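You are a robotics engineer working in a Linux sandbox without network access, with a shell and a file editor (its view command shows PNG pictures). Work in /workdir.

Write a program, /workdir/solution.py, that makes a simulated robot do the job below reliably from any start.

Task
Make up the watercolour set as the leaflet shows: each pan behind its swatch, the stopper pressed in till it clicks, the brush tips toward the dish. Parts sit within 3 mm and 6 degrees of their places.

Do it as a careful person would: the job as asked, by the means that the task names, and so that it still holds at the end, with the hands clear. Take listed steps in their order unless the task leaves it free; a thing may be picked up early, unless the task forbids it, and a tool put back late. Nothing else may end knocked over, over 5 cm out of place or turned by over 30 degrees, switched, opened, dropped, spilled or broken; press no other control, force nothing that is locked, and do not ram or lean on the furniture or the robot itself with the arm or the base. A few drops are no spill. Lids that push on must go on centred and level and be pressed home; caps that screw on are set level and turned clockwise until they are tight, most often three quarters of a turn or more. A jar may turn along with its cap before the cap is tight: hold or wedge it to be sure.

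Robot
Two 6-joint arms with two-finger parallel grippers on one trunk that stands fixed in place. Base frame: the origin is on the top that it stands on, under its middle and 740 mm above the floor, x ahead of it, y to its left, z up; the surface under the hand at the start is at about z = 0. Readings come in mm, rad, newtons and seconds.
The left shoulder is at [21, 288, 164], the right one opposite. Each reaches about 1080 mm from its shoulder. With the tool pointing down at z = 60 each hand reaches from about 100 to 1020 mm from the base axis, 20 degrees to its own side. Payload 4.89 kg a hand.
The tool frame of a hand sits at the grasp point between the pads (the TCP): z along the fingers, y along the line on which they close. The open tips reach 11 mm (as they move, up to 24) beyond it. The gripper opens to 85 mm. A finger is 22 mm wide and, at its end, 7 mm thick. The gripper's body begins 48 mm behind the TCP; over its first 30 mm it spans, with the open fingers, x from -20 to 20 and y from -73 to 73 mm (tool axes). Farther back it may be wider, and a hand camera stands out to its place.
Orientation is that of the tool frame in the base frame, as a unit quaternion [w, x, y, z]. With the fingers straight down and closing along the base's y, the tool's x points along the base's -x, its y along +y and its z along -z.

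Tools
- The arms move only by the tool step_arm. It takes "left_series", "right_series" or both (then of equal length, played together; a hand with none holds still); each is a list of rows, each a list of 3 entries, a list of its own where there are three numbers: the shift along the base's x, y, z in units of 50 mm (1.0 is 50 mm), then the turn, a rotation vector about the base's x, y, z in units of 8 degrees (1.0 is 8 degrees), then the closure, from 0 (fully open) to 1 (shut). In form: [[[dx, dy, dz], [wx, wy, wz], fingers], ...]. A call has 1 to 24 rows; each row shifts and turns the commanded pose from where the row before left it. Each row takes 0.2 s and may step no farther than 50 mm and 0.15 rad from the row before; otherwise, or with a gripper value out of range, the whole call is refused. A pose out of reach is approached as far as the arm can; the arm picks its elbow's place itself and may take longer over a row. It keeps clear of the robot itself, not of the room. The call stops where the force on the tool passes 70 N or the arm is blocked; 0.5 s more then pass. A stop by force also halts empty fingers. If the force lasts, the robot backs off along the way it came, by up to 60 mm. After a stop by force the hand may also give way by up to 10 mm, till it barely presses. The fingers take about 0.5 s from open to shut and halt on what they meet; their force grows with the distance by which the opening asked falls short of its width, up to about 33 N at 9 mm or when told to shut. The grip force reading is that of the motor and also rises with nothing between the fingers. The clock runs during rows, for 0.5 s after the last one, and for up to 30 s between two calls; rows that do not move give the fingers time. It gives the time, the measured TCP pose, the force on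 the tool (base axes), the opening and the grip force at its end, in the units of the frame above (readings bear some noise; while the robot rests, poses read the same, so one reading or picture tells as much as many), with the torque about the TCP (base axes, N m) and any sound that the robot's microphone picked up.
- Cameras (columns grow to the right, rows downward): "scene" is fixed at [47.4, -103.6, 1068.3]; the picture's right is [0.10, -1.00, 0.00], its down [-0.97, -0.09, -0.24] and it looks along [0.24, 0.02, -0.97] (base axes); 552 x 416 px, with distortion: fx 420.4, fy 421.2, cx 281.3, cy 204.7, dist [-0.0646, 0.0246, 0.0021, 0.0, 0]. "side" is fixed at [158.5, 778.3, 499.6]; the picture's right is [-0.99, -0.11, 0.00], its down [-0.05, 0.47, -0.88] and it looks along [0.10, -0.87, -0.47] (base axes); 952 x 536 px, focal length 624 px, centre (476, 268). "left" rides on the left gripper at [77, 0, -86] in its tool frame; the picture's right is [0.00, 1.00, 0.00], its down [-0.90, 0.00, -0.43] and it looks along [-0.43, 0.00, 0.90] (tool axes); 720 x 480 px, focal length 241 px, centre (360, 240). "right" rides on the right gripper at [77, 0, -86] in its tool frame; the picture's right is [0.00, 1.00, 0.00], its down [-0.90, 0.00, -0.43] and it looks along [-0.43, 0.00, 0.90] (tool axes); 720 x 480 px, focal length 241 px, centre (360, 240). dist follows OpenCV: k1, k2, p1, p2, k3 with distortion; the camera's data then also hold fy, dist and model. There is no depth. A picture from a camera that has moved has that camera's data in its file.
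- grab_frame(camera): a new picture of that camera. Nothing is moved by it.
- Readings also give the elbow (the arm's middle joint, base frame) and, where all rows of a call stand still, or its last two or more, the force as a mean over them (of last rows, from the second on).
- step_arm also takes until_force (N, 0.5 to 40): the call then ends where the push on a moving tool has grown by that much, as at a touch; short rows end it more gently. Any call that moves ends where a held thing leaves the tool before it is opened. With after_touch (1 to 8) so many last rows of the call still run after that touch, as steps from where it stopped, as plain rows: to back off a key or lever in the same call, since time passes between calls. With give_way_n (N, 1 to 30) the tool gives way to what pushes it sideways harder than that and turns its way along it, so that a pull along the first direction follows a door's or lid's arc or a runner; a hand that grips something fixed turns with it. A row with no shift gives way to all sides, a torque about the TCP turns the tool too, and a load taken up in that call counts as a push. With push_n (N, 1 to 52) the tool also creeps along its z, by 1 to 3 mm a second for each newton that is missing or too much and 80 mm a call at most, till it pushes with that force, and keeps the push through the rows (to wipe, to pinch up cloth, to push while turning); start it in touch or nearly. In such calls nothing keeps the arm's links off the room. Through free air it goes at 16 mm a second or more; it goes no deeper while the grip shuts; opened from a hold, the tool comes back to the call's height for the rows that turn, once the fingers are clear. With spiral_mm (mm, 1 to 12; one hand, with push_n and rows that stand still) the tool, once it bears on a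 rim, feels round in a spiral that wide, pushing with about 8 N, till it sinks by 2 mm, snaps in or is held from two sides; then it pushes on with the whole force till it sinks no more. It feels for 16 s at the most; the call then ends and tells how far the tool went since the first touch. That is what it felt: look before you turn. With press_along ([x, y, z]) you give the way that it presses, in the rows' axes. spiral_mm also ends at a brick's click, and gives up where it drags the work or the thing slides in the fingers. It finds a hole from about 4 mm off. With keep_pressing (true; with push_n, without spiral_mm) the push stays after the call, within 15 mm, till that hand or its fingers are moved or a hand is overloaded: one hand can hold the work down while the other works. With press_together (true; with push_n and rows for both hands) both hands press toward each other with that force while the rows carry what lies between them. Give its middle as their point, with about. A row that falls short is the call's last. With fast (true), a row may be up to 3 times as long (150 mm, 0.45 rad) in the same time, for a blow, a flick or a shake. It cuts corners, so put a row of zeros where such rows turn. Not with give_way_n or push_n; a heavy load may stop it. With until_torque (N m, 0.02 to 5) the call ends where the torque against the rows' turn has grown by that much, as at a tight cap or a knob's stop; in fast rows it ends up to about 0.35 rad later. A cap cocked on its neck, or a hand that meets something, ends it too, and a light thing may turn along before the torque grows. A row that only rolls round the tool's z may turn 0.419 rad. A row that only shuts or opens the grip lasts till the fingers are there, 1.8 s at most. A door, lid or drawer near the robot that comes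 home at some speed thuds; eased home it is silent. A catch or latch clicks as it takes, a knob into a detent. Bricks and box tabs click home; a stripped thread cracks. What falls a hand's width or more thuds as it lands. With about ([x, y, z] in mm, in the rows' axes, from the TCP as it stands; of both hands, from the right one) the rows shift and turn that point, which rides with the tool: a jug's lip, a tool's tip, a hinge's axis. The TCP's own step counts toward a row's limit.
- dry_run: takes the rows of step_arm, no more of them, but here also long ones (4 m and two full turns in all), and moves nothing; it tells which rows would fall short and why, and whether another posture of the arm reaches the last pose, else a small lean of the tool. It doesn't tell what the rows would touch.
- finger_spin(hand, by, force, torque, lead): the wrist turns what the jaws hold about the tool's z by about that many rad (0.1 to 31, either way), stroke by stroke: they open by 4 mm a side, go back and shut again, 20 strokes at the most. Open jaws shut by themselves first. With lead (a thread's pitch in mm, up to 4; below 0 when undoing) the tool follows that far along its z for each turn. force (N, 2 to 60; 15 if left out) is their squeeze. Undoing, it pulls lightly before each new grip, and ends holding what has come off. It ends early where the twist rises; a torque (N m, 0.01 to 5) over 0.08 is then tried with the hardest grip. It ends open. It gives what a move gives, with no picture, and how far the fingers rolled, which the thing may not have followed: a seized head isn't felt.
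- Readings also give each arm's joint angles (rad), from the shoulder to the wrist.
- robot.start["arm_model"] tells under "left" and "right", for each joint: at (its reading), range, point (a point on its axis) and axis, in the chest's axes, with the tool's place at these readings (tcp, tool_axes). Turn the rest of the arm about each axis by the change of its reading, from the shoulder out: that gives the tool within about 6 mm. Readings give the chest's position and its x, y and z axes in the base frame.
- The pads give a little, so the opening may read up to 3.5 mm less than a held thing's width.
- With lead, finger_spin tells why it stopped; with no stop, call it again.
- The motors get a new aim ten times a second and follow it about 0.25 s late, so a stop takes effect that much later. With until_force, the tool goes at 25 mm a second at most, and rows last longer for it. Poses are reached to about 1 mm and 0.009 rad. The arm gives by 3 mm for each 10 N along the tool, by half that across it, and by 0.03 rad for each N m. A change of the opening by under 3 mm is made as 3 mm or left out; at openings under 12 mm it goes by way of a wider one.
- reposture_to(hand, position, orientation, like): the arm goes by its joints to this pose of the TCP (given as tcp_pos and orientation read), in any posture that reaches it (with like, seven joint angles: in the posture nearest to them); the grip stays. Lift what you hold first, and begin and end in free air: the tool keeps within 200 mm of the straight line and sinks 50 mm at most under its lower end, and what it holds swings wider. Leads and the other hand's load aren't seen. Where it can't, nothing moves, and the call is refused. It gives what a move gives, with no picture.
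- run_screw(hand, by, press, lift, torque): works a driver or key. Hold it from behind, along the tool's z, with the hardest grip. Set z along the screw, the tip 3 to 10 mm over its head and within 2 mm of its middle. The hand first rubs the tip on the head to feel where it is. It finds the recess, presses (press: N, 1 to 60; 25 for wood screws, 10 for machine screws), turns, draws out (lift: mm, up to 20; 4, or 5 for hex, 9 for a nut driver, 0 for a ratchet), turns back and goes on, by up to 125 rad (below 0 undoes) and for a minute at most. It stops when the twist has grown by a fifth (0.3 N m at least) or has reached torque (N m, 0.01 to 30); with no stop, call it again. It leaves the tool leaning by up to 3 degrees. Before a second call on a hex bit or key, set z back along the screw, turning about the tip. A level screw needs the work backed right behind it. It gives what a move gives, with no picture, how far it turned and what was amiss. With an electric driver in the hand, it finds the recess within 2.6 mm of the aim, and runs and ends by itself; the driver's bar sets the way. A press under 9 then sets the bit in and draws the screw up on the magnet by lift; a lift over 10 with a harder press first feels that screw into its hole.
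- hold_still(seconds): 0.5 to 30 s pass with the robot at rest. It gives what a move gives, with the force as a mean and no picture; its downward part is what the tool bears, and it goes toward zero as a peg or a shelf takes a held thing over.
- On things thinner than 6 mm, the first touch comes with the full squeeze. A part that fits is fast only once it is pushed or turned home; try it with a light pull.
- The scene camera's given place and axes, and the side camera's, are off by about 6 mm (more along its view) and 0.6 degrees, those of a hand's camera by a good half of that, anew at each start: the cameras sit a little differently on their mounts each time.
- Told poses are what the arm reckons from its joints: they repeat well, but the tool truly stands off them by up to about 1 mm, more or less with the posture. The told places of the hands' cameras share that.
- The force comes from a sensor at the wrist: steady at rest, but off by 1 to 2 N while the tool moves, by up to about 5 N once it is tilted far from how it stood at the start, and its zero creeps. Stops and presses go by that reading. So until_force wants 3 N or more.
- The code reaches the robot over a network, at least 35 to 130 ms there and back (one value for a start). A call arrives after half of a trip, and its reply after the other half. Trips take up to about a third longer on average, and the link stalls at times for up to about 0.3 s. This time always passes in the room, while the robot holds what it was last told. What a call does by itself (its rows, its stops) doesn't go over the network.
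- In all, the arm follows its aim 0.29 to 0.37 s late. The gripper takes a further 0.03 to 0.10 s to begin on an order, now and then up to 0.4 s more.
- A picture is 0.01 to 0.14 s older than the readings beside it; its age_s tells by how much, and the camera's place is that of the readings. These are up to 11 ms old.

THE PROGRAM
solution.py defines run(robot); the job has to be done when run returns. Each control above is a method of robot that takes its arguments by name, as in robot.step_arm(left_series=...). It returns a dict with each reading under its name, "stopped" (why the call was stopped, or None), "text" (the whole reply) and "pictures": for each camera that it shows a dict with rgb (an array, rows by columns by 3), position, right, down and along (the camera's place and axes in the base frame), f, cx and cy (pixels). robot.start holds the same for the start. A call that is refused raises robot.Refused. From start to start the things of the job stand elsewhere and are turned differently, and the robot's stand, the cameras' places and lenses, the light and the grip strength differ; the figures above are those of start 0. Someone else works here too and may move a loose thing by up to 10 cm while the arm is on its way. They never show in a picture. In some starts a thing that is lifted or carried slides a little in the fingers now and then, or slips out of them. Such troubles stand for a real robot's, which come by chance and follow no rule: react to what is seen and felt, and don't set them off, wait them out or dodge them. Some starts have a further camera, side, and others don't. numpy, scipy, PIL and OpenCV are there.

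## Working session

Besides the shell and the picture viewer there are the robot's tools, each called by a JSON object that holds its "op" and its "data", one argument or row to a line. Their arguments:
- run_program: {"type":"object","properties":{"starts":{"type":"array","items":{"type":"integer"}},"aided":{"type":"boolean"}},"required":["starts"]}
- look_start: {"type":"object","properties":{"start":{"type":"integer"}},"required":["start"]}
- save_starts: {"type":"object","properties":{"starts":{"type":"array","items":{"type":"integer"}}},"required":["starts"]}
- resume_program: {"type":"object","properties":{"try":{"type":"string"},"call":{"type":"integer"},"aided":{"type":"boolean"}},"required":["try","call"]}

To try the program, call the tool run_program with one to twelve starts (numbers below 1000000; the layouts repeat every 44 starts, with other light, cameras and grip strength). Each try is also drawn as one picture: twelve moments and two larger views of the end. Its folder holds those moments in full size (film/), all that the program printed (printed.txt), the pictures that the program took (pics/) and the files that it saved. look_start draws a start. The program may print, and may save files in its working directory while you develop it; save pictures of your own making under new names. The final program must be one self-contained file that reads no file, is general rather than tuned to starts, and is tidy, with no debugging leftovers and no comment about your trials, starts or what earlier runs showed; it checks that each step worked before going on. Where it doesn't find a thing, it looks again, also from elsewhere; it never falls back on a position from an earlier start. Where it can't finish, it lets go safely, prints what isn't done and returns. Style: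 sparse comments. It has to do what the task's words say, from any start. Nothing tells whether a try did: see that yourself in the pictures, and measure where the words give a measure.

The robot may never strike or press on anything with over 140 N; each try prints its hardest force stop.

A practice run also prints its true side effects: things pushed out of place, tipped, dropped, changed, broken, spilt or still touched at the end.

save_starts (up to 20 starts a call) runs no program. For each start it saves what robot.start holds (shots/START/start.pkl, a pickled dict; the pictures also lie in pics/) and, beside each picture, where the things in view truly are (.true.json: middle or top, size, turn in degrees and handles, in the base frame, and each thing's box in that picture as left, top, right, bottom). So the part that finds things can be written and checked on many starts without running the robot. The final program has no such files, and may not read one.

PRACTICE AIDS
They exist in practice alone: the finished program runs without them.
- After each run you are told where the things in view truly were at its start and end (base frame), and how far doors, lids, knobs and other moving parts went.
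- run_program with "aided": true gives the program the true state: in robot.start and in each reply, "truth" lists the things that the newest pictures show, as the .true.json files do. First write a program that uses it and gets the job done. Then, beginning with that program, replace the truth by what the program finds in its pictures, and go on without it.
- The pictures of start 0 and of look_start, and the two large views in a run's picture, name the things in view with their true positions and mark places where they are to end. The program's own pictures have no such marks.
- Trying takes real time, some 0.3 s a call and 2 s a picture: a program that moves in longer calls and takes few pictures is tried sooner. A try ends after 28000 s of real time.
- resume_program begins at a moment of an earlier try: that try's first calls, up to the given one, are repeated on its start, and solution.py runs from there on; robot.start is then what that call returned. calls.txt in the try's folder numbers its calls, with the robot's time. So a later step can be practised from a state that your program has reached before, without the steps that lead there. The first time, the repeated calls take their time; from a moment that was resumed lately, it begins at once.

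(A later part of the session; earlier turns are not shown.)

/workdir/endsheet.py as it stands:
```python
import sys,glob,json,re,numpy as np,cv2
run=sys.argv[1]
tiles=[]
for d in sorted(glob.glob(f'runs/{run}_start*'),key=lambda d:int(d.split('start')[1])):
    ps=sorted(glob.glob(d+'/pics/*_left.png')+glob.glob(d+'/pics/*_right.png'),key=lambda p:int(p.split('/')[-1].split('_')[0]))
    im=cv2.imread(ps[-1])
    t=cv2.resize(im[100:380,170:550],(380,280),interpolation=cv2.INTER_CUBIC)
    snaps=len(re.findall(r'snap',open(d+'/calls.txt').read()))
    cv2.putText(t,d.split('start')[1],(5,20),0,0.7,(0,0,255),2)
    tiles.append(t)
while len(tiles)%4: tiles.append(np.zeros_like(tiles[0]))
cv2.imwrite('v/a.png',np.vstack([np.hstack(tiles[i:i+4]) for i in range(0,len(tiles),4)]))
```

View /workdir/v/a.png

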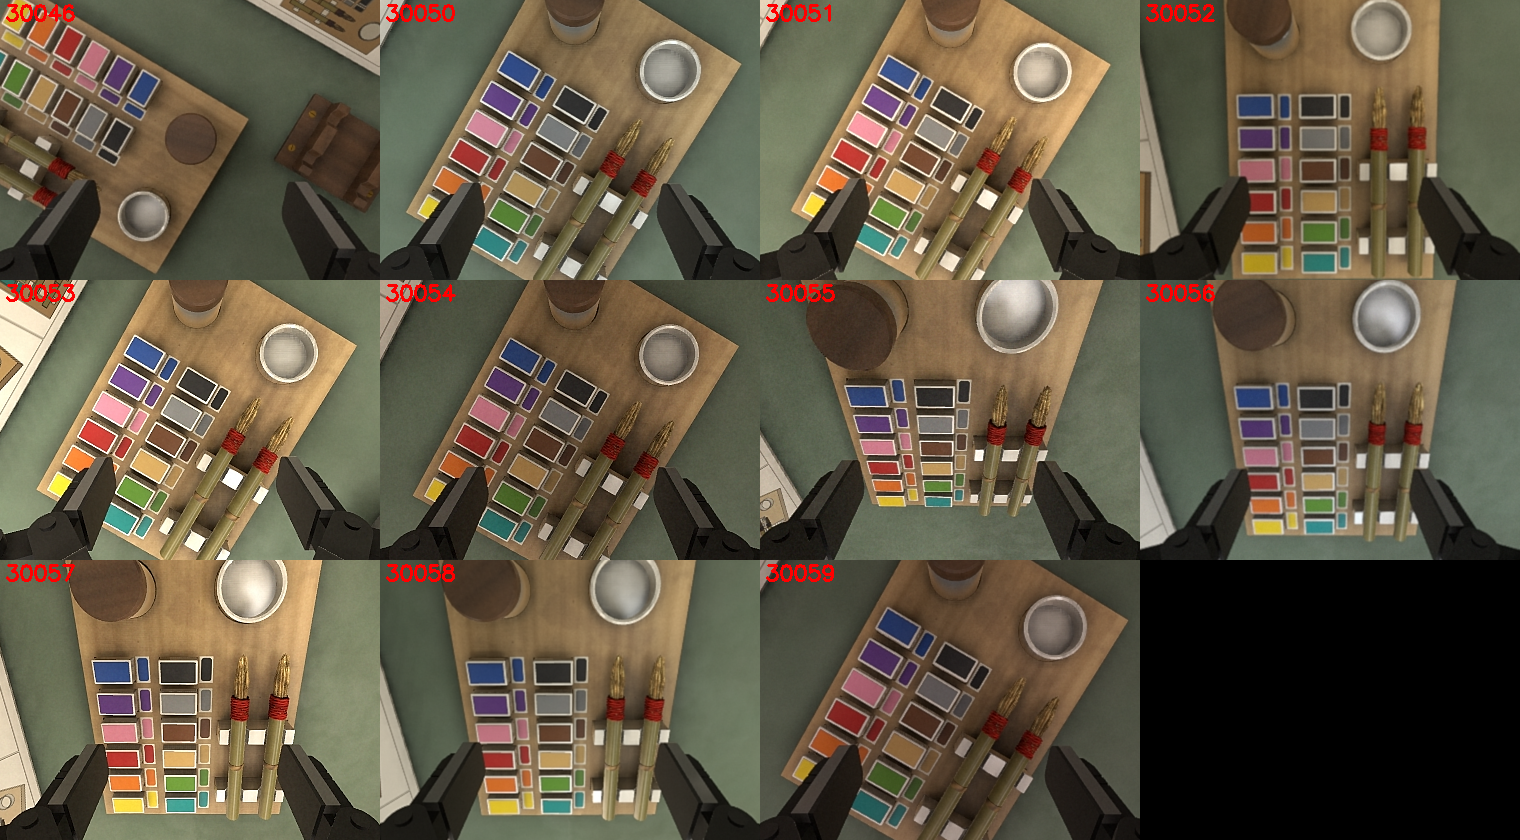

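{"op": "run_program", "data": {
  "starts": [30060,30061,30062,30063,30064,30065,30066,30067,30068,30069,30070,30071]
}}

```text
start 30060: the program ran to its end; ended at 710 s after 550 calls; force stops 0; side effects: none; picture: runs/045_start30060/film.png
truly, at the start (base frame, mm): yellow paint pan middle [169.0, 144.0, 8.0], turned -112.0 degrees; orange paint pan middle [110.0, 210.0, 8.0], turned -115.0 degrees; red paint pan middle [440.0, 234.0, 8.0], turned 116.0 degrees; pink paint pan middle [287.0, 401.0, 8.0], turned 96.0 degrees; purple paint pan middle [304.0, 240.0, 8.0], turned -101.0 degrees; blue paint pan middle [161.0, 344.0, 8.0], turned -156.0 degrees; teal paint pan middle [240.0, 284.0, 8.0], turned -106.0 degrees; green paint pan middle [353.0, 268.0, 8.0], turned -87.0 degrees; beige paint pan middle [124.0, 269.0, 8.0], turned -103.0 degrees; brown paint pan middle [402.0, 400.0, 8.0], turned -82.0 degrees; grey paint pan middle [111.0, 157.0, 8.0], turned -125.0 degrees; black paint pan middle [417.0, 299.0, 8.0], turned -125.0 degrees; mixing dish middle [240.0, -290.0, 9.0], turned -59.0 degrees; water pot middle [306.0, -368.0, 21.0], turned 95.0 degrees; brush rest middle [92.0, -27.0, 12.0], turned -63.0 degrees; small cane brush middle [393.0, -202.0, 24.0], turned -90.0 degrees
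truly, at the end (base frame, mm): yellow paint pan middle [370.0, 158.0, 20.0], turned 90.0 degrees; orange paint pan middle [370.0, 131.0, 20.0], turned 90.0 degrees; red paint pan middle [370.0, 104.0, 20.0], turned -90.0 degrees; pink paint pan middle [370.0, 77.0, 20.0], turned 90.0 degrees; purple paint pan middle [370.0, 50.0, 20.0], turned 89.0 degrees; blue paint pan middle [370.0, 23.0, 20.0], turned -90.0 degrees; teal paint pan middle [318.0, 158.0, 20.0], turned -90.0 degrees; green paint pan middle [318.0, 131.0, 20.0], turned 90.0 degrees; beige paint pan middle [318.0, 104.0, 20.0], turned -90.0 degrees; brown paint pan middle [318.0, 77.0, 20.0], turned -91.0 degrees; grey paint pan middle [317.0, 50.0, 20.0], turned -90.0 degrees; black paint pan middle [317.0, 23.0, 20.0], turned 90.0 degrees; mixing dish middle [266.0, -37.0, 21.0], turned -114.0 degrees; water pot middle [353.0, -38.0, 33.0], turned 101.0 degrees; brush rest middle [253.0, 76.0, 24.0], turned -90.0 degrees; small cane brush middle [267.0, 86.0, 36.0], turned -90.0 degrees
yellow pan: the yellow pan is not where it was
The set is made up.

start 30061: the program ran to its end; ended at 620 s after 506 calls; force stops 0; side effects: none; picture: runs/045_start30061/film.png
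truly, at the start (base frame, mm): yellow paint pan middle [350.0, 137.0, 8.0], turned -97.0 degrees; orange paint pan middle [202.0, 164.0, 8.0], turned -88.0 degrees; red paint pan middle [418.0, 234.0, 8.0], turned -75.0 degrees; pink paint pan middle [348.0, 324.0, 8.0], turned -85.0 degrees; purple paint pan middle [433.0, 121.0, 8.0], turned 76.0 degrees; blue paint pan middle [230.0, 245.0, 8.0], turned -79.0 degrees; teal paint pan middle [348.0, 270.0, 8.0], turned -115.0 degrees; green paint pan middle [450.0, 172.0, 8.0], turned -128.0 degrees; beige paint pan middle [294.0, 254.0, 8.0], turned -86.0 degrees; brown paint pan middle [471.0, 305.0, 8.0], turned -90.0 degrees; black paint pan middle [300.0, 213.0, 8.0], turned -76.0 degrees; mixing dish middle [243.0, -327.0, 9.0], turned 175.0 degrees; water pot middle [189.0, -403.0, 21.0], turned 40.0 degrees; brush rest middle [196.0, -183.0, 12.0], turned 17.0 degrees; small cane brush middle [443.0, -302.0, 24.0], turned -90.0 degrees; brush rest middle [467.0, -443.0, 12.0], turned -18.0 degrees
truly, at the end (base frame, mm): yellow paint pan middle [418.0, 58.0, 20.0], turned -90.0 degrees; orange paint pan middle [419.0, 31.0, 20.0], turned 90.0 degrees; red paint pan middle [419.0, 4.0, 20.0], turned 90.0 degrees; pink paint pan middle [419.0, -23.0, 20.0], turned -90.0 degrees; purple paint pan middle [418.0, -50.0, 20.0], turned 90.0 degrees; blue paint pan middle [419.0, -77.0, 20.0], turned -90.0 degrees; teal paint pan middle [367.0, 58.0, 20.0], turned -90.0 degrees; green paint pan middle [367.0, 31.0, 20.0], turned -90.0 degrees; beige paint pan middle [367.0, 4.0, 20.0], turned 90.0 degrees; brown paint pan middle [367.0, -23.0, 20.0], turned -90.0 degrees; grey paint pan middle [367.0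, -50.0, 20.0], turned -90.0 degrees; black paint pan middle [367.0, -77.0, 20.0], turned -89.0 degrees; mixing dish middle [315.0, -138.0, 21.0], turned 147.0 degrees; water pot middle [403.0, -137.0, 33.0], turned 100.0 degrees; brush rest middle [302.0, 38.0, 24.0], turned 90.0 degrees; small cane brush middle [287.0, -16.0, 36.0], turned -90.0 degrees
The set is made up.

start 30062: the program ran to its end; ended at 582 s after 493 calls; force stops 0; side effects: none; picture: runs/045_start30062/film.png
truly, at the start (base frame, mm): yellow paint pan middle [329.0, 175.0, 8.0], turned -122.0 degrees; orange paint pan middle [221.0, 229.0, 8.0], turned 68.0 degrees; red paint pan middle [519.0, 215.0, 8.0], turned -79.0 degrees; pink paint pan middle [354.0, 356.0, 8.0], turned -61.0 degrees; purple paint pan middle [491.0, 62.0, 8.0], turned -116.0 degrees; blue paint pan middle [215.0, 328.0, 8.0], turned -95.0 degrees; teal paint pan middle [394.0, 161.0, 8.0], turned -65.0 degrees; green paint pan middle [489.0, 168.0, 8.0], turned -61.0 degrees; beige paint pan middle [193.0, 275.0, 8.0], turned -63.0 degrees; brown paint pan middle [506.0, 301.0, 8.0], turned -120.0 degrees; grey paint pan middle [279.0, 161.0, 8.0], turned 163.0 degrees; black paint pan middle [311.0, 258.0, 8.0], turned -108.0 degrees; mixing dish middle [148.0, -291.0, 9.0], turned -95.0 degrees; water pot middle [177.0, 4.0, 21.0], turned -37.0 degrees; brush rest middle [211.0, -226.0, 12.0], turned 162.0 degrees; small cane brush middle [443.0, -252.0, 24.0], turned -90.0 degrees
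truly, at the end (base frame, mm): yellow paint pan middle [419.0, 108.0, 20.0], turned -90.0 degrees; orange paint pan middle [419.0, 81.0, 20.0], turned 90.0 degrees; red paint pan middle [419.0, 54.0, 20.0], turned 89.0 degrees; pink paint pan middle [419.0, 27.0, 20.0], turned -91.0 degrees; purple paint pan middle [419.0, 0.0, 20.0], turned 90.0 degrees; blue paint pan middle [419.0, -27.0, 20.0], turned 90.0 degrees; teal paint pan middle [367.0, 108.0, 20.0], turned 89.0 degrees; green paint pan middle [367.0, 80.0, 20.0], turned 90.0 degrees; beige paint pan middle [367.0, 54.0, 20.0], turned -89.0 degrees; brown paint pan middle [367.0, 26.0, 20.0], turned -90.0 degrees; grey paint pan middle [367.0, 0.0, 20.0], turned 91.0 degrees; black paint pan middle [367.0, -27.0, 20.0], turned 90.0 degrees; mixing dish middle [315.0, -88.0, 21.0], turned -91.0 degrees; water pot middle [403.0, -88.0, 33.0], turned -38.0 degrees; brush rest middle [302.0, 87.0, 24.0], turned -90.0 degrees; small cane brush middle [317.0, 34.0, 36.0], turned -90.0 degrees
The set is made up.

start 30063: the program ran to its end; ended at 660 s after 534 calls; force stops 0; side effects: none; picture: runs/045_start30063/film.png
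truly, at the start (base frame, mm): yellow paint pan middle [186.0, 168.0, 8.0], turned -89.0 degrees; orange paint pan middle [128.0, 182.0, 8.0], turned -94.0 degrees; red paint pan middle [404.0, 290.0, 8.0], turned -99.0 degrees; pink paint pan middle [289.0, 330.0, 8.0], turned 172.0 degrees; purple paint pan middle [339.0, 161.0, 8.0], turned -71.0 degrees; blue paint pan middle [239.0, 328.0, 8.0], turned -88.0 degrees; teal paint pan middle [229.0, 246.0, 8.0], turned -88.0 degrees; green paint pan middle [378.0, 212.0, 8.0], turned 31.0 degrees; beige paint pan middle [136.0, 237.0, 8.0], turned -84.0 degrees; brown paint pan middle [356.0, 340.0, 8.0], turned -95.0 degrees; grey paint pan middle [161.0, 91.0, 8.0], turned -107.0 degrees; black paint pan middle [246.0, 177.0, 8.0], turned -67.0 degrees; mixing dish middle [151.0, -285.0, 9.0], turned -101.0 degrees; water pot middle [87.0, 31.0, 21.0], turned 87.0 degrees; brush rest middle [178.0, -398.0, 12.0], turned -8.0 degrees; small cane brush middle [393.0, -252.0, 24.0], turned -90.0 degrees
truly, at the end (base frame, mm): yellow paint pan middle [369.0, 108.0, 20.0], turned 90.0 degrees; orange paint pan middle [369.0, 81.0, 20.0], turned 90.0 degrees; red paint pan middle [369.0, 54.0, 20.0], turned -90.0 degrees; pink paint pan middle [369.0, 27.0, 20.0], turned 90.0 degrees; purple paint pan middle [369.0, 0.0, 20.0], turned -90.0 degrees; blue paint pan middle [369.0, -27.0, 20.0], turned 90.0 degrees; teal paint pan middle [317.0, 108.0, 20.0], turned -90.0 degrees; green paint pan middle [317.0, 81.0, 20.0], turned 90.0 degrees; beige paint pan middle [317.0, 54.0, 20.0], turned -91.0 degrees; brown paint pan middle [317.0, 27.0, 20.0], turned -90.0 degrees; grey paint pan middle [317.0, 0.0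, 20.0], turned -90.0 degrees; black paint pan middle [317.0, -27.0, 20.0], turned -90.0 degrees; mixing dish middle [265.0, -88.0, 21.0], turned -104.0 degrees; water pot middle [354.0, -88.0, 33.0], turned 0.0 degrees; brush rest middle [252.0, 88.0, 24.0], turned -90.0 degrees; small cane brush middle [237.0, 35.0, 36.0], turned -90.0 degrees
pot: the pot does not sit in its place
The set is made up.

start 30064: the program ran to its end; ended at 790 s after 635 calls; force stops 0; side effects: none; picture: runs/045_start30064/film.png
truly, at the start (base frame, mm): yellow paint pan middle [229.0, 186.0, 8.0], turned -87.0 degrees; orange paint pan middle [262.0, 230.0, 8.0], turned -45.0 degrees; red paint pan middle [538.0, 208.0, 8.0], turned -101.0 degrees; pink paint pan middle [379.0, 344.0, 8.0], turned -74.0 degrees; purple paint pan middle [467.0, 184.0, 8.0], turned -114.0 degrees; blue paint pan middle [232.0, 325.0, 8.0], turned -111.0 degrees; teal paint pan middle [377.0, 270.0, 8.0], turned -91.0 degrees; green paint pan middle [426.0, 281.0, 8.0], turned 97.0 degrees; beige paint pan middle [399.0, 186.0, 8.0], turned -98.0 degrees; brown paint pan middle [505.0, 344.0, 8.0], turned -170.0 degrees; grey paint pan middle [162.0, 84.0, 8.0], turned -80.0 degrees; black paint pan middle [316.0, 193.0, 8.0], turned -131.0 degrees; mixing dish middle [145.0, -209.0, 9.0], turned -97.0 degrees; water pot middle [190.0, -386.0, 21.0], turned 157.0 degrees; brush rest middle [302.0, -205.0, 12.0], turned -5.0 degrees; small cane brush middle [443.0, -252.0, 24.0], turned -90.0 degrees
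truly, at the end (base frame, mm): yellow paint pan middle [420.0, 109.0, 20.0], turned 90.0 degrees; orange paint pan middle [420.0, 81.0, 20.0], turned 90.0 degrees; red paint pan middle [420.0, 54.0, 20.0], turned -90.0 degrees; pink paint pan middle [420.0, 27.0, 20.0], turned -89.0 degrees; purple paint pan middle [420.0, 0.0, 20.0], turned 90.0 degrees; blue paint pan middle [420.0, -27.0, 20.0], turned 90.0 degrees; teal paint pan middle [368.0, 108.0, 20.0], turned -90.0 degrees; green paint pan middle [368.0, 81.0, 20.0], turned -90.0 degrees; beige paint pan middle [368.0, 54.0, 20.0], turned 89.0 degrees; brown paint pan middle [368.0, 27.0, 20.0], turned 90.0 degrees; grey paint pan middle [368.0, 0.0, 20.0], turned -90.0 degrees; black paint pan middle [368.0, -26.0, 20.0], turned 90.0 degrees; mixing dish middle [315.0, -87.0, 21.0], turned -127.0 degrees; water pot middle [404.0, -87.0, 33.0], turned 69.0 degrees; brush rest middle [303.0, 26.0, 24.0], turned 90.0 degrees; small cane brush middle [319.0, 35.0, 36.0], turned -90.0 degrees
pot: stopped in row 1 (left hand): the held thing left the tool; the commanded pose is now the measured one
The set is made up.

start 30065: the program ran to its end; ended at 614 s after 496 calls; force stops 0; side effects: none; picture: runs/045_start30065/film.png
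truly, at the start (base frame, mm): yellow paint pan middle [359.0, 187.0, 8.0], turned -85.0 degrees; orange paint pan middle [230.0, 128.0, 8.0], turned -109.0 degrees; red paint pan middle [512.0, 227.0, 8.0], turned -120.0 degrees; pink paint pan middle [222.0, 329.0, 8.0], turned -63.0 degrees; purple paint pan middle [473.0, 168.0, 8.0], turned -99.0 degrees; blue paint pan middle [329.0, 331.0, 8.0], turned -104.0 degrees; teal paint pan middle [418.0, 284.0, 8.0], turned -70.0 degrees; green paint pan middle [351.0, 276.0, 8.0], turned -86.0 degrees; beige paint pan middle [180.0, 258.0, 8.0], turned -84.0 degrees; brown paint pan middle [443.0, 365.0, 8.0], turned -114.0 degrees; grey paint pan middle [287.0, 174.0, 8.0], turned -74.0 degrees; black paint pan middle [481.0, 94.0, 8.0], turned -102.0 degrees; mixing dish middle [226.0, -292.0, 9.0], turned -62.0 degrees; water pot middle [194.0, 64.0, 21.0], turned -37.0 degrees; brush rest middle [196.0, -63.0, 12.0], turned 93.0 degrees; small cane brush middle [443.0, -252.0, 24.0], turned -90.0 degrees
truly, at the end (base frame, mm): yellow paint pan middle [419.0, 108.0, 20.0], turned 91.0 degrees; orange paint pan middle [419.0, 81.0, 20.0], turned 90.0 degrees; red paint pan middle [420.0, 54.0, 20.0], turned -90.0 degrees; pink paint pan middle [420.0, 27.0, 20.0], turned -90.0 degrees; purple paint pan middle [419.0, 0.0, 20.0], turned 90.0 degrees; blue paint pan middle [419.0, -27.0, 20.0], turned 90.0 degrees; teal paint pan middle [367.0, 108.0, 20.0], turned 90.0 degrees; green paint pan middle [367.0, 81.0, 20.0], turned 90.0 degrees; beige paint pan middle [367.0, 54.0, 20.0], turned -90.0 degrees; brown paint pan middle [368.0, 27.0, 20.0], turned -90.0 degrees; grey paint pan middle [367.0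, 0.0, 20.0], turned -90.0 degrees; black paint pan middle [368.0, -27.0, 20.0], turned -90.0 degrees; mixing dish middle [315.0, -88.0, 22.0], turned -30.0 degrees; water pot middle [404.0, -88.0, 33.0], turned -34.0 degrees; brush rest middle [302.0, 26.0, 24.0], turned -90.0 degrees; small cane brush middle [288.0, 34.0, 36.0], turned -90.0 degrees
The set is made up.

start 30066: the program ran to its end; ended at 667 s after 558 calls; force stops 0; side effects: none; picture: runs/045_start30066/film.png
truly, at the start (base frame, mm): yellow paint pan middle [257.0, 165.0, 8.0], turned 12.0 degrees; orange paint pan middle [132.0, 240.0, 8.0], turned -79.0 degrees; red paint pan middle [319.0, 273.0, 8.0], turned -89.0 degrees; pink paint pan middle [228.0, 378.0, 8.0], turned -94.0 degrees; purple paint pan middle [353.0, 185.0, 8.0], turned 35.0 degrees; blue paint pan middle [136.0, 322.0, 8.0], turned -122.0 degrees; teal paint pan middle [198.0, 241.0, 8.0], turned -86.0 degrees; green paint pan middle [268.0, 274.0, 8.0], turned -79.0 degrees; beige paint pan middle [202.0, 319.0, 8.0], turned -73.0 degrees; brown paint pan middle [297.0, 372.0, 8.0], turned -113.0 degrees; grey paint pan middle [128.0, 44.0, 8.0], turned -134.0 degrees; black paint pan middle [171.0, 192.0, 8.0], turned -124.0 degrees; mixing dish middle [179.0, -338.0, 9.0], turned -90.0 degrees; water pot middle [110.0, 167.0, 21.0], turned -142.0 degrees; brush rest middle [16.0, -136.0, 12.0], turned 135.0 degrees; small cane brush middle [343.0, -252.0, 24.0], turned -90.0 degrees
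truly, at the end (base frame, mm): yellow paint pan middle [319.0, 107.0, 20.0], turned 90.0 degrees; orange paint pan middle [319.0, 80.0, 20.0], turned -89.0 degrees; red paint pan middle [319.0, 53.0, 20.0], turned 90.0 degrees; pink paint pan middle [320.0, 26.0, 20.0], turned -90.0 degrees; purple paint pan middle [319.0, -1.0, 20.0], turned -90.0 degrees; blue paint pan middle [319.0, -28.0, 20.0], turned 90.0 degrees; teal paint pan middle [267.0, 108.0, 20.0], turned 90.0 degrees; green paint pan middle [267.0, 80.0, 20.0], turned 89.0 degrees; beige paint pan middle [267.0, 54.0, 20.0], turned -90.0 degrees; brown paint pan middle [268.0, 26.0, 20.0], turned 90.0 degrees; grey paint pan middle [267.0, -1.0, 20.0], turned -90.0 degrees; black paint pan middle [267.0, -28.0, 20.0], turned -90.0 degrees; mixing dish middle [216.0, -88.0, 21.0], turned -54.0 degrees; water pot middle [304.0, -89.0, 33.0], turned -164.0 degrees; brush rest middle [203.0, 25.0, 24.0], turned 90.0 degrees; small cane brush middle [217.0, 34.0, 36.0], turned -90.0 degrees
The set is made up.

start 30067: the program ran to its end; ended at 669 s after 528 calls; force stops 0; side effects: none; picture: runs/045_start30067/film.png
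truly, at the start (base frame, mm): yellow paint pan middle [167.0, 92.0, 8.0], turned -59.0 degrees; orange paint pan middle [178.0, 167.0, 8.0], turned -89.0 degrees; red paint pan middle [371.0, 333.0, 8.0], turned -97.0 degrees; pink paint pan middle [348.0, 432.0, 8.0], turned -103.0 degrees; purple paint pan middle [306.0, 225.0, 8.0], turned -108.0 degrees; blue paint pan middle [207.0, 394.0, 8.0], turned -86.0 degrees; teal paint pan middle [310.0, 345.0, 8.0], turned -7.0 degrees; green paint pan middle [362.0, 241.0, 8.0], turned -146.0 degrees; beige paint pan middle [204.0, 289.0, 8.0], turned -128.0 degrees; brown paint pan middle [414.0, 379.0, 8.0], turned 103.0 degrees; grey paint pan middle [110.0, 135.0, 8.0], turned 82.0 degrees; black paint pan middle [264.0, 286.0, 8.0], turned -89.0 degrees; mixing dish middle [111.0, -159.0, 9.0], turned -119.0 degrees; water pot middle [559.0, -169.0, 21.0], turned -126.0 degrees; brush rest middle [242.0, -174.0, 12.0], turned -144.0 degrees; small cane brush middle [393.0, -202.0, 24.0], turned -90.0 degrees
truly, at the end (base frame, mm): yellow paint pan middle [370.0, 158.0, 20.0], turned 90.0 degrees; orange paint pan middle [370.0, 130.0, 20.0], turned 90.0 degrees; red paint pan middle [369.0, 104.0, 20.0], turned -90.0 degrees; pink paint pan middle [369.0, 77.0, 20.0], turned -90.0 degrees; purple paint pan middle [370.0, 49.0, 20.0], turned 90.0 degrees; blue paint pan middle [370.0, 23.0, 20.0], turned 90.0 degrees; teal paint pan middle [318.0, 158.0, 20.0], turned 90.0 degrees; green paint pan middle [318.0, 131.0, 20.0], turned -90.0 degrees; beige paint pan middle [318.0, 104.0, 20.0], turned 90.0 degrees; brown paint pan middle [318.0, 77.0, 20.0], turned 90.0 degrees; grey paint pan middle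 [317.0, 50.0, 20.0], turned 90.0 degrees; black paint pan middle [317.0, 23.0, 20.0], turned -90.0 degrees; mixing dish middle [266.0, -38.0, 21.0], turned -118.0 degrees; water pot middle [354.0, -38.0, 33.0], turned 120.0 degrees; brush rest middle [253.0, 138.0, 24.0], turned 90.0 degrees; small cane brush middle [268.0, 85.0, 36.0], turned -90.0 degrees
The set is made up.

start 30068: the program ran to its end; ended at 619 s after 498 calls; force stops 0; side effects: none; picture: runs/045_start30068/film.png
truly, at the start (base frame, mm): yellow paint pan middle [483.0, 4.0, 8.0], turned -110.0 degrees; orange paint pan middle [237.0, 141.0, 8.0], turned -86.0 degrees; red paint pan middle [500.0, 96.0, 8.0], turned -111.0 degrees; pink paint pan middle [366.0, 264.0, 8.0], turned -68.0 degrees; purple paint pan middle [352.0, 86.0, 8.0], turned 25.0 degrees; blue paint pan middle [213.0, 193.0, 8.0], turned -128.0 degrees; teal paint pan middle [338.0, 196.0, 8.0], turned -73.0 degrees; green paint pan middle [440.0, 87.0, 8.0], turned -95.0 degrees; beige paint pan middle [278.0, 201.0, 8.0], turned -88.0 degrees; brown paint pan middle [456.0, 226.0, 8.0], turned -119.0 degrees; black paint pan middle [295.0, 138.0, 8.0], turned -99.0 degrees; mixing dish middle [239.0, -373.0, 9.0], turned -1.0 degrees; water pot middle [198.0, -94.0, 21.0], turned -4.0 degrees; brush rest middle [324.0, -308.0, 12.0], turned -67.0 degrees; small cane brush middle [444.0, -352.0, 24.0], turned -90.0 degrees; brush rest middle [160.0, -285.0, 12.0], turned -112.0 degrees
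truly, at the end (base frame, mm): yellow paint pan middle [419.0, 8.0, 20.0], turned -90.0 degrees; orange paint pan middle [419.0, -18.0, 20.0], turned -90.0 degrees; red paint pan middle [419.0, -46.0, 20.0], turned -89.0 degrees; pink paint pan middle [419.0, -73.0, 20.0], turned -90.0 degrees; purple paint pan middle [419.0, -100.0, 20.0], turned -90.0 degrees; blue paint pan middle [419.0, -127.0, 20.0], turned 90.0 degrees; teal paint pan middle [367.0, 8.0, 20.0], turned 90.0 degrees; green paint pan middle [367.0, -19.0, 20.0], turned 90.0 degrees; beige paint pan middle [367.0, -46.0, 20.0], turned 91.0 degrees; brown paint pan middle [367.0, -73.0, 20.0], turned -91.0 degrees; grey paint pan middle [367.0, -100.0, 20.0], turned -90.0 degrees; black paint pan middle [367.0, -127.0, 20.0], turned -90.0 degrees; mixing dish middle [315.0, -188.0, 21.0], turned -31.0 degrees; water pot middle [403.0, -187.0, 33.0], turned -2.0 degrees; brush rest middle [302.0, -74.0, 24.0], turned 90.0 degrees; small cane brush middle [318.0, -65.0, 36.0], turned -90.0 degrees
The set is made up.

start 30069: the program ran to its end; ended at 648 s after 517 calls; force stops 0; side effects: none; picture: runs/045_start30069/film.png
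truly, at the start (base frame, mm): yellow paint pan middle [373.0, 70.0, 8.0], turned -79.0 degrees; orange paint pan middle [178.0, 108.0, 8.0], turned -52.0 degrees; red paint pan middle [418.0, 178.0, 8.0], turned -117.0 degrees; pink paint pan middle [313.0, 282.0, 8.0], turned -178.0 degrees; purple paint pan middle [477.0, 23.0, 8.0], turned -164.0 degrees; blue paint pan middle [226.0, 188.0, 8.0], turned -103.0 degrees; teal paint pan middle [426.0, 63.0, 8.0], turned -62.0 degrees; green paint pan middle [484.0, 136.0, 8.0], turned 108.0 degrees; beige paint pan middle [341.0, 204.0, 8.0], turned -103.0 degrees; brown paint pan middle [431.0, 247.0, 8.0], turned -89.0 degrees; grey paint pan middle [221.0, -34.0, 8.0], turned 3.0 degrees; black paint pan middle [243.0, 99.0, 8.0], turned -95.0 degrees; mixing dish middle [148.0, -301.0, 9.0], turned -30.0 degrees; water pot middle [46.0, -182.0, 21.0], turned -91.0 degrees; brush rest middle [213.0, -99.0, 12.0], turned 141.0 degrees; small cane brush middle [444.0, -352.0, 24.0], turned -90.0 degrees
truly, at the end (base frame, mm): yellow paint pan middle [419.0, 8.0, 20.0], turned -90.0 degrees; orange paint pan middle [419.0, -18.0, 20.0], turned 90.0 degrees; red paint pan middle [419.0, -46.0, 20.0], turned -90.0 degrees; pink paint pan middle [419.0, -73.0, 20.0], turned 90.0 degrees; purple paint pan middle [419.0, -99.0, 20.0], turned 90.0 degrees; blue paint pan middle [419.0, -126.0, 20.0], turned -89.0 degrees; teal paint pan middle [367.0, 8.0, 20.0], turned 90.0 degrees; green paint pan middle [367.0, -19.0, 20.0], turned -90.0 degrees; beige paint pan middle [367.0, -46.0, 20.0], turned 90.0 degrees; brown paint pan middle [367.0, -73.0, 20.0], turned -90.0 degrees; grey paint pan middle [367.0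, -100.0, 20.0], turned -90.0 degrees; black paint pan middle [367.0, -126.0, 20.0], turned -90.0 degrees; mixing dish middle [315.0, -187.0, 21.0], turned -30.0 degrees; water pot middle [404.0, -187.0, 33.0], turned 118.0 degrees; brush rest middle [302.0, -12.0, 24.0], turned -90.0 degrees; small cane brush middle [287.0, -65.0, 36.0], turned -90.0 degrees
The set is made up.

start 30070: the program ran to its end; ended at 629 s after 512 calls; force stops 0; side effects: none; picture: runs/045_start30070/film.png
truly, at the start (base frame, mm): yellow paint pan middle [348.0, 233.0, 8.0], turned -113.0 degrees; orange paint pan middle [154.0, 200.0, 8.0], turned -163.0 degrees; red paint pan middle [515.0, 300.0, 8.0], turned -88.0 degrees; pink paint pan middle [360.0, 425.0, 8.0], turned -75.0 degrees; purple paint pan middle [424.0, 230.0, 8.0], turned -67.0 degrees; blue paint pan middle [171.0, 307.0, 8.0], turned -64.0 degrees; teal paint pan middle [355.0, 360.0, 8.0], turned 142.0 degrees; green paint pan middle [485.0, 221.0, 8.0], turned -81.0 degrees; beige paint pan middle [264.0, 315.0, 8.0], turned -70.0 degrees; brown paint pan middle [419.0, 412.0, 8.0], turned -78.0 degrees; grey paint pan middle [211.0, 228.0, 8.0], turned -95.0 degrees; black paint pan middle [255.0, 268.0, 8.0], turned -96.0 degrees; mixing dish middle [262.0, -266.0, 9.0], turned -103.0 degrees; water pot middle [196.0, -11.0, 21.0], turned 148.0 degrees; brush rest middle [262.0, -118.0, 12.0], turned -77.0 degrees; small cane brush middle [443.0, -202.0, 24.0], turned -90.0 degrees
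truly, at the end (base frame, mm): yellow paint pan middle [419.0, 158.0, 20.0], turned -90.0 degrees; orange paint pan middle [419.0, 131.0, 20.0], turned -90.0 degrees; red paint pan middle [419.0, 103.0, 20.0], turned 90.0 degrees; pink paint pan middle [419.0, 77.0, 20.0], turned -90.0 degrees; purple paint pan middle [419.0, 50.0, 20.0], turned -89.0 degrees; blue paint pan middle [419.0, 23.0, 20.0], turned 90.0 degrees; teal paint pan middle [367.0, 158.0, 20.0], turned -90.0 degrees; green paint pan middle [367.0, 131.0, 20.0], turned 90.0 degrees; beige paint pan middle [367.0, 104.0, 20.0], turned -91.0 degrees; brown paint pan middle [367.0, 76.0, 20.0], turned -90.0 degrees; grey paint pan middle [367.0, 50.0, 20.0], turned -90.0 degrees; black paint pan middle [367.0, 22.0, 20.0], turned -90.0 degrees; mixing dish middle [315.0, -38.0, 21.0], turned -163.0 degrees; water pot middle [403.0, -38.0, 33.0], turned 145.0 degrees; brush rest middle [303.0, 76.0, 24.0], turned 90.0 degrees; small cane brush middle [318.0, 85.0, 36.0], turned -90.0 degrees
green pan: the green pan is not where it was
The set is made up.

start 30071: the program ran to its end; ended at 679 s after 531 calls; force stops 0; side effects: none; picture: runs/045_start30071/film.png
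truly, at the start (base frame, mm): yellow paint pan middle [319.0, 161.0, 8.0], turned -98.0 degrees; orange paint pan middle [157.0, 235.0, 8.0], turned -86.0 degrees; red paint pan middle [353.0, 292.0, 8.0], turned -92.0 degrees; pink paint pan middle [168.0, 311.0, 8.0], turned -95.0 degrees; purple paint pan middle [382.0, 179.0, 8.0], turned -63.0 degrees; blue paint pan middle [294.0, 388.0, 8.0], turned -117.0 degrees; teal paint pan middle [282.0, 314.0, 8.0], turned -95.0 degrees; green paint pan middle [387.0, 240.0, 8.0], turned -92.0 degrees; beige paint pan middle [231.0, 324.0, 8.0], turned -112.0 degrees; brown paint pan middle [358.0, 342.0, 8.0], turned 15.0 degrees; grey paint pan middle [162.0, 172.0, 8.0], turned 151.0 degrees; black paint pan middle [271.0, 243.0, 8.0], turned -117.0 degrees; mixing dish middle [164.0, -314.0, 9.0], turned -108.0 degrees; water pot middle [160.0, 77.0, 21.0], turned 157.0 degrees; brush rest middle [71.0, -303.0, 12.0], turned -108.0 degrees; small cane brush middle [393.0, -252.0, 24.0], turned -90.0 degrees
truly, at the end (base frame, mm): yellow paint pan middle [369.0, 108.0, 20.0], turned -90.0 degrees; orange paint pan middle [370.0, 81.0, 20.0], turned -90.0 degrees; red paint pan middle [369.0, 54.0, 20.0], turned -91.0 degrees; pink paint pan middle [369.0, 27.0, 20.0], turned -90.0 degrees; purple paint pan middle [369.0, 0.0, 20.0], turned -90.0 degrees; blue paint pan middle [369.0, -27.0, 20.0], turned -90.0 degrees; teal paint pan middle [317.0, 108.0, 20.0], turned 90.0 degrees; green paint pan middle [317.0, 81.0, 20.0], turned 90.0 degrees; beige paint pan middle [317.0, 54.0, 20.0], turned -90.0 degrees; brown paint pan middle [317.0, 27.0, 20.0], turned -90.0 degrees; grey paint pan middle [318.0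, 0.0, 20.0], turned 90.0 degrees; black paint pan middle [318.0, -27.0, 20.0], turned 90.0 degrees; mixing dish middle [266.0, -88.0, 21.0], turned -107.0 degrees; water pot middle [354.0, -87.0, 33.0], turned 158.0 degrees; brush rest middle [253.0, 26.0, 24.0], turned -89.0 degrees; small cane brush middle [268.0, 34.0, 36.0], turned -90.0 degrees
orange pan: the orange pan is not where it was
The set is made up.
```

```bash
cd /workdir && python endsheet.py 045 && ls runs/045_start30063/pics | awk -F_ '{print $1"_"$2}' | grep png | tr '\n' ' ' | cut -c1-1500; echo; head -c 600 runs/045_start30063/calls.txt; cat w1.py
```

```text
000_left.png 000_right.png 000_scene.png 000_side.png 010_left.png 013_left.png 017_left.png 020_left.png 024_left.png 027_left.png 033_right.png 036_right.png 042_right.png 046_right.png 049_right.png 053_right.png 062_left.png 068_left.png 075_left.png 081_left.png 088_left.png 095_left.png 103_left.png 111_left.png 116_left.png 122_left.png 129_left.png 135_left.png 140_left.png 146_left.png 153_left.png 158_left.png 164_left.png 169_left.png 176_left.png 182_left.png 192_right.png 198_right.png 206_right.png 211_right.png 218_right.png 223_right.png 230_right.png 237_right.png 245_left.png 250_left.png 257_left.png 265_left.png 271_left.png 277_left.png 283_left.png 289_left.png 295_left.png 301_left.png 307_left.png 312_left.png 318_left.png 323_left.png 329_left.png 337_left.png 342_left.png 347_left.png 353_left.png 361_left.png 365_left.png 370_left.png 377_left.png 382_left.png 385_left.png 388_left.png 392_left.png 397_left.png 404_left.png 409_left.png 417_left.png 423_left.png 429_left.png 434_left.png 442_right.png 447_right.png 453_right.png 458_right.png 475_left.png 480_left.png 489_left.png 496_left.png 505_left.png 510_left.png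 516_left.png 526_left.png 534_right.png 539_right.png 546_right.png 553_right.png 559_right.png 564_right.png 570_right.png 578_right.png 581_right.png 

1 1.1 s step_arm
2 2.0 s step_arm
3 2.1 s dry_run
4 4.0 s step_arm
5 4.1 s dry_run
6 5.0 s step_arm
7 7.3 s step_arm
8 8.4 s step_arm
9 8.4 s grab_frame
10 8.5 s dry_run
11 10.8 s step_arm
12 10.8 s grab_frame
13 10.9 s dry_run
14 13.2 s step_arm
15 13.3 s grab_frame
16 13.4 s dry_run
17 15.5 s step_arm
18 15.5 s grab_frame
19 15.6 s dry_run
20 18.3 s step_arm
21 18.4 s grab_frame
22 18.4 s dry_run
23 22.8 s step_arm
24 22.8 s grab_frame
25 22.9 s dry_run
26 25.8 s step_arm
27 25.9 s dry_run
28 28.0 s step_arm
29 28.0 s grab_frame
30 28.1 s dry_run
31 30.4 s step_arm
32 30.4 s grab_frame
33 30import json,glob,cv2,numpy as np,sys
d=sys.argv[1]; P=np.array(eval(sys.argv[2]),float)
tiles=[]
for f in sorted(glob.glob(d+'/pics/*_left.json')+glob.glob(d+'/pics/*_right.json')):
    j=json.load(open(f)); C=np.array(j['position']); R=np.array([j['right'],j['down'],j['along']])
    q=R@(P-C)
    if q[2]<20: continue
    u,v=q[0]/q[2]*j['f']+j['cx'],q[1]/q[2]*j['f']+j['cy']
    if not(30<u<690 and 30<v<450) or np.linalg.norm(q)>420: continue
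    im=cv2.imread(f[:-4]+'png')
    t=cv2.resize(cv2.getRectSubPix(im,(60,60),(u,v)),(240,240),interpolation=cv2.INTER_CUBIC)
    cv2.putText(t,f.split('/')[-1][:-5]+' %d'%np.linalg.norm(q),(2,14),0,0.5,(0,0,255),1)
    print(f.split('/')[-1],int(np.linalg.norm(q)),im[int(v),int(u)][::-1])
    tiles.append(t)
tiles=tiles[:24]
while len(tiles)%6: tiles.append(np.zeros((240,240,3),np.uint8))
cv2.imwrite('v/a.png',np.vstack([np.hstack(tiles[i:i+6]) for i in range(0,len(tiles),6)]))
```

View /workdir/v/a.png

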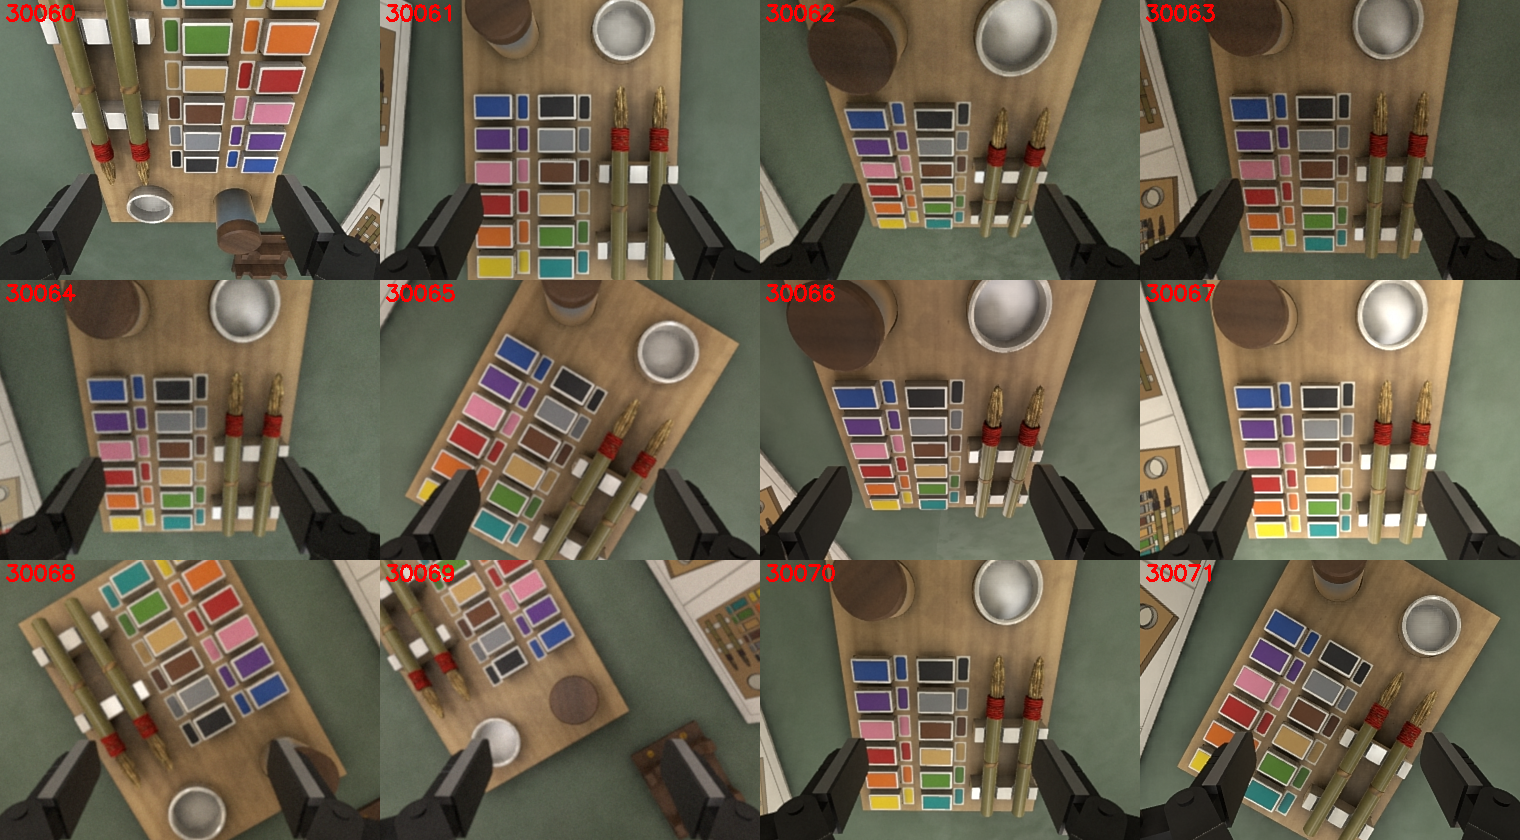

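```bash
cd /workdir && python - <<'EOF'
import cv2,numpy as np
def sheet(d,names,out):
    ts=[]
    for n in names:
        im=cv2.imread(f'{d}/pics/{n}.png'); t=cv2.resize(im[110:420,170:550],(380,310)); cv2.putText(t,n,(4,18),0,0.6,(0,0,255),2); ts.append(t)
    while len(ts)%4: ts.append(np.zeros_like(ts[0]))
    cv2.imwrite(out,np.vstack([np.hstack(ts[i:i+4]) for i in range(0,len(ts),4)]))
sheet('runs/045_start30063',['365_left','370_left','377_left','382_left','385_left','388_left','392_left','397_left','404_left','409_left'],'v/b.png')
EOF
ls runs/045_start30064/pics | grep png | sed 's/.png//' | tr '\n' ' ' | cut -c500-1800; grep -n -i "left the\|thud\|sound" runs/045_start30064/calls.txt | head
```

```text
10_left 317_left 323_left 328_left 334_left 342_left 348_left 353_left 361_left 366_left 370_left 376_left 383_left 386_left 390_left 397_left 402_left 418_left 423_left 435_left 439_left 444_left 449_left 454_left 469_left 474_left 487_left 490_left 494_left 499_left 505_left 513_left 521_left 526_left 532_left 539_left 548_right 553_right 559_right 566_right 579_right 584_right 590_right 598_right 604_right 609_right 615_right 622_right 631_right 638_right 643_right 649_right 656_right 662_right 667_right 674_right 679_right 682_right 
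```

View /workdir/v/b.png

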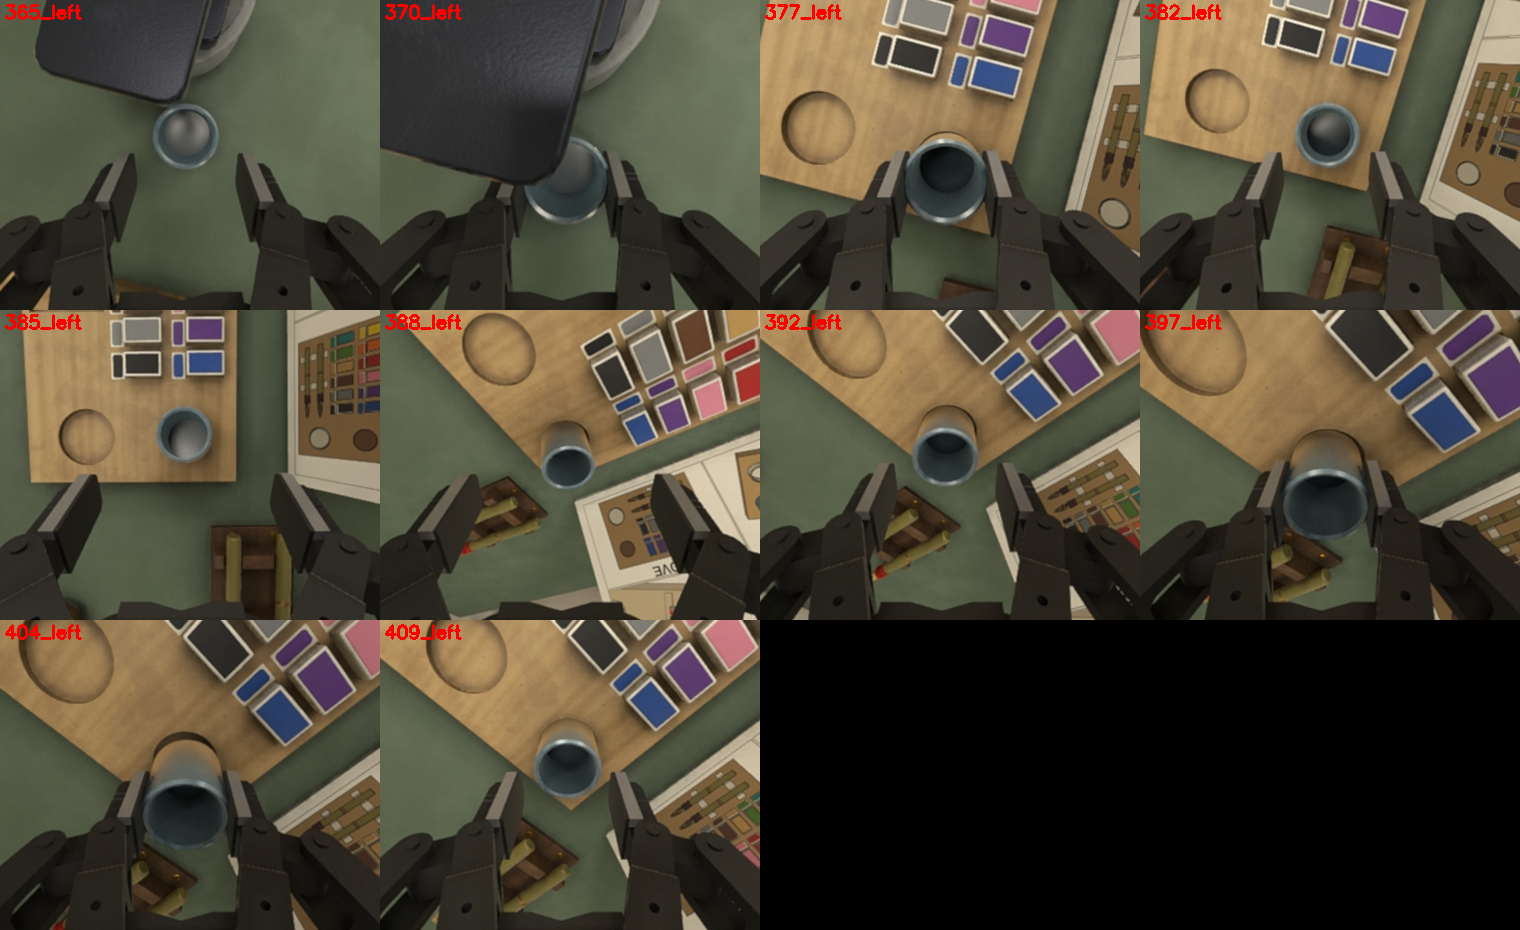

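```bash
cd /workdir && python - <<'EOF'
import cv2,numpy as np
def sheet(d,names,out):
    ts=[]
    for n in names:
        im=cv2.imread(f'{d}/pics/{n}.png'); t=cv2.resize(im[90:400,170:550],(300,245)); cv2.putText(t,n,(4,18),0,0.6,(0,0,255),2); ts.append(t)
    while len(ts)%5: ts.append(np.zeros_like(ts[0]))
    cv2.imwrite(out,np.vstack([np.hstack(ts[i:i+5]) for i in range(0,len(ts),5)]))
sheet('runs/045_start30064',[f'{n}_left' for n in (370,376,383,386,390,397,402,418,423,435,439,444,449,454,469,474,487,490,494,499)],'v/b.png')
EOF
```

```text
(no output)
```

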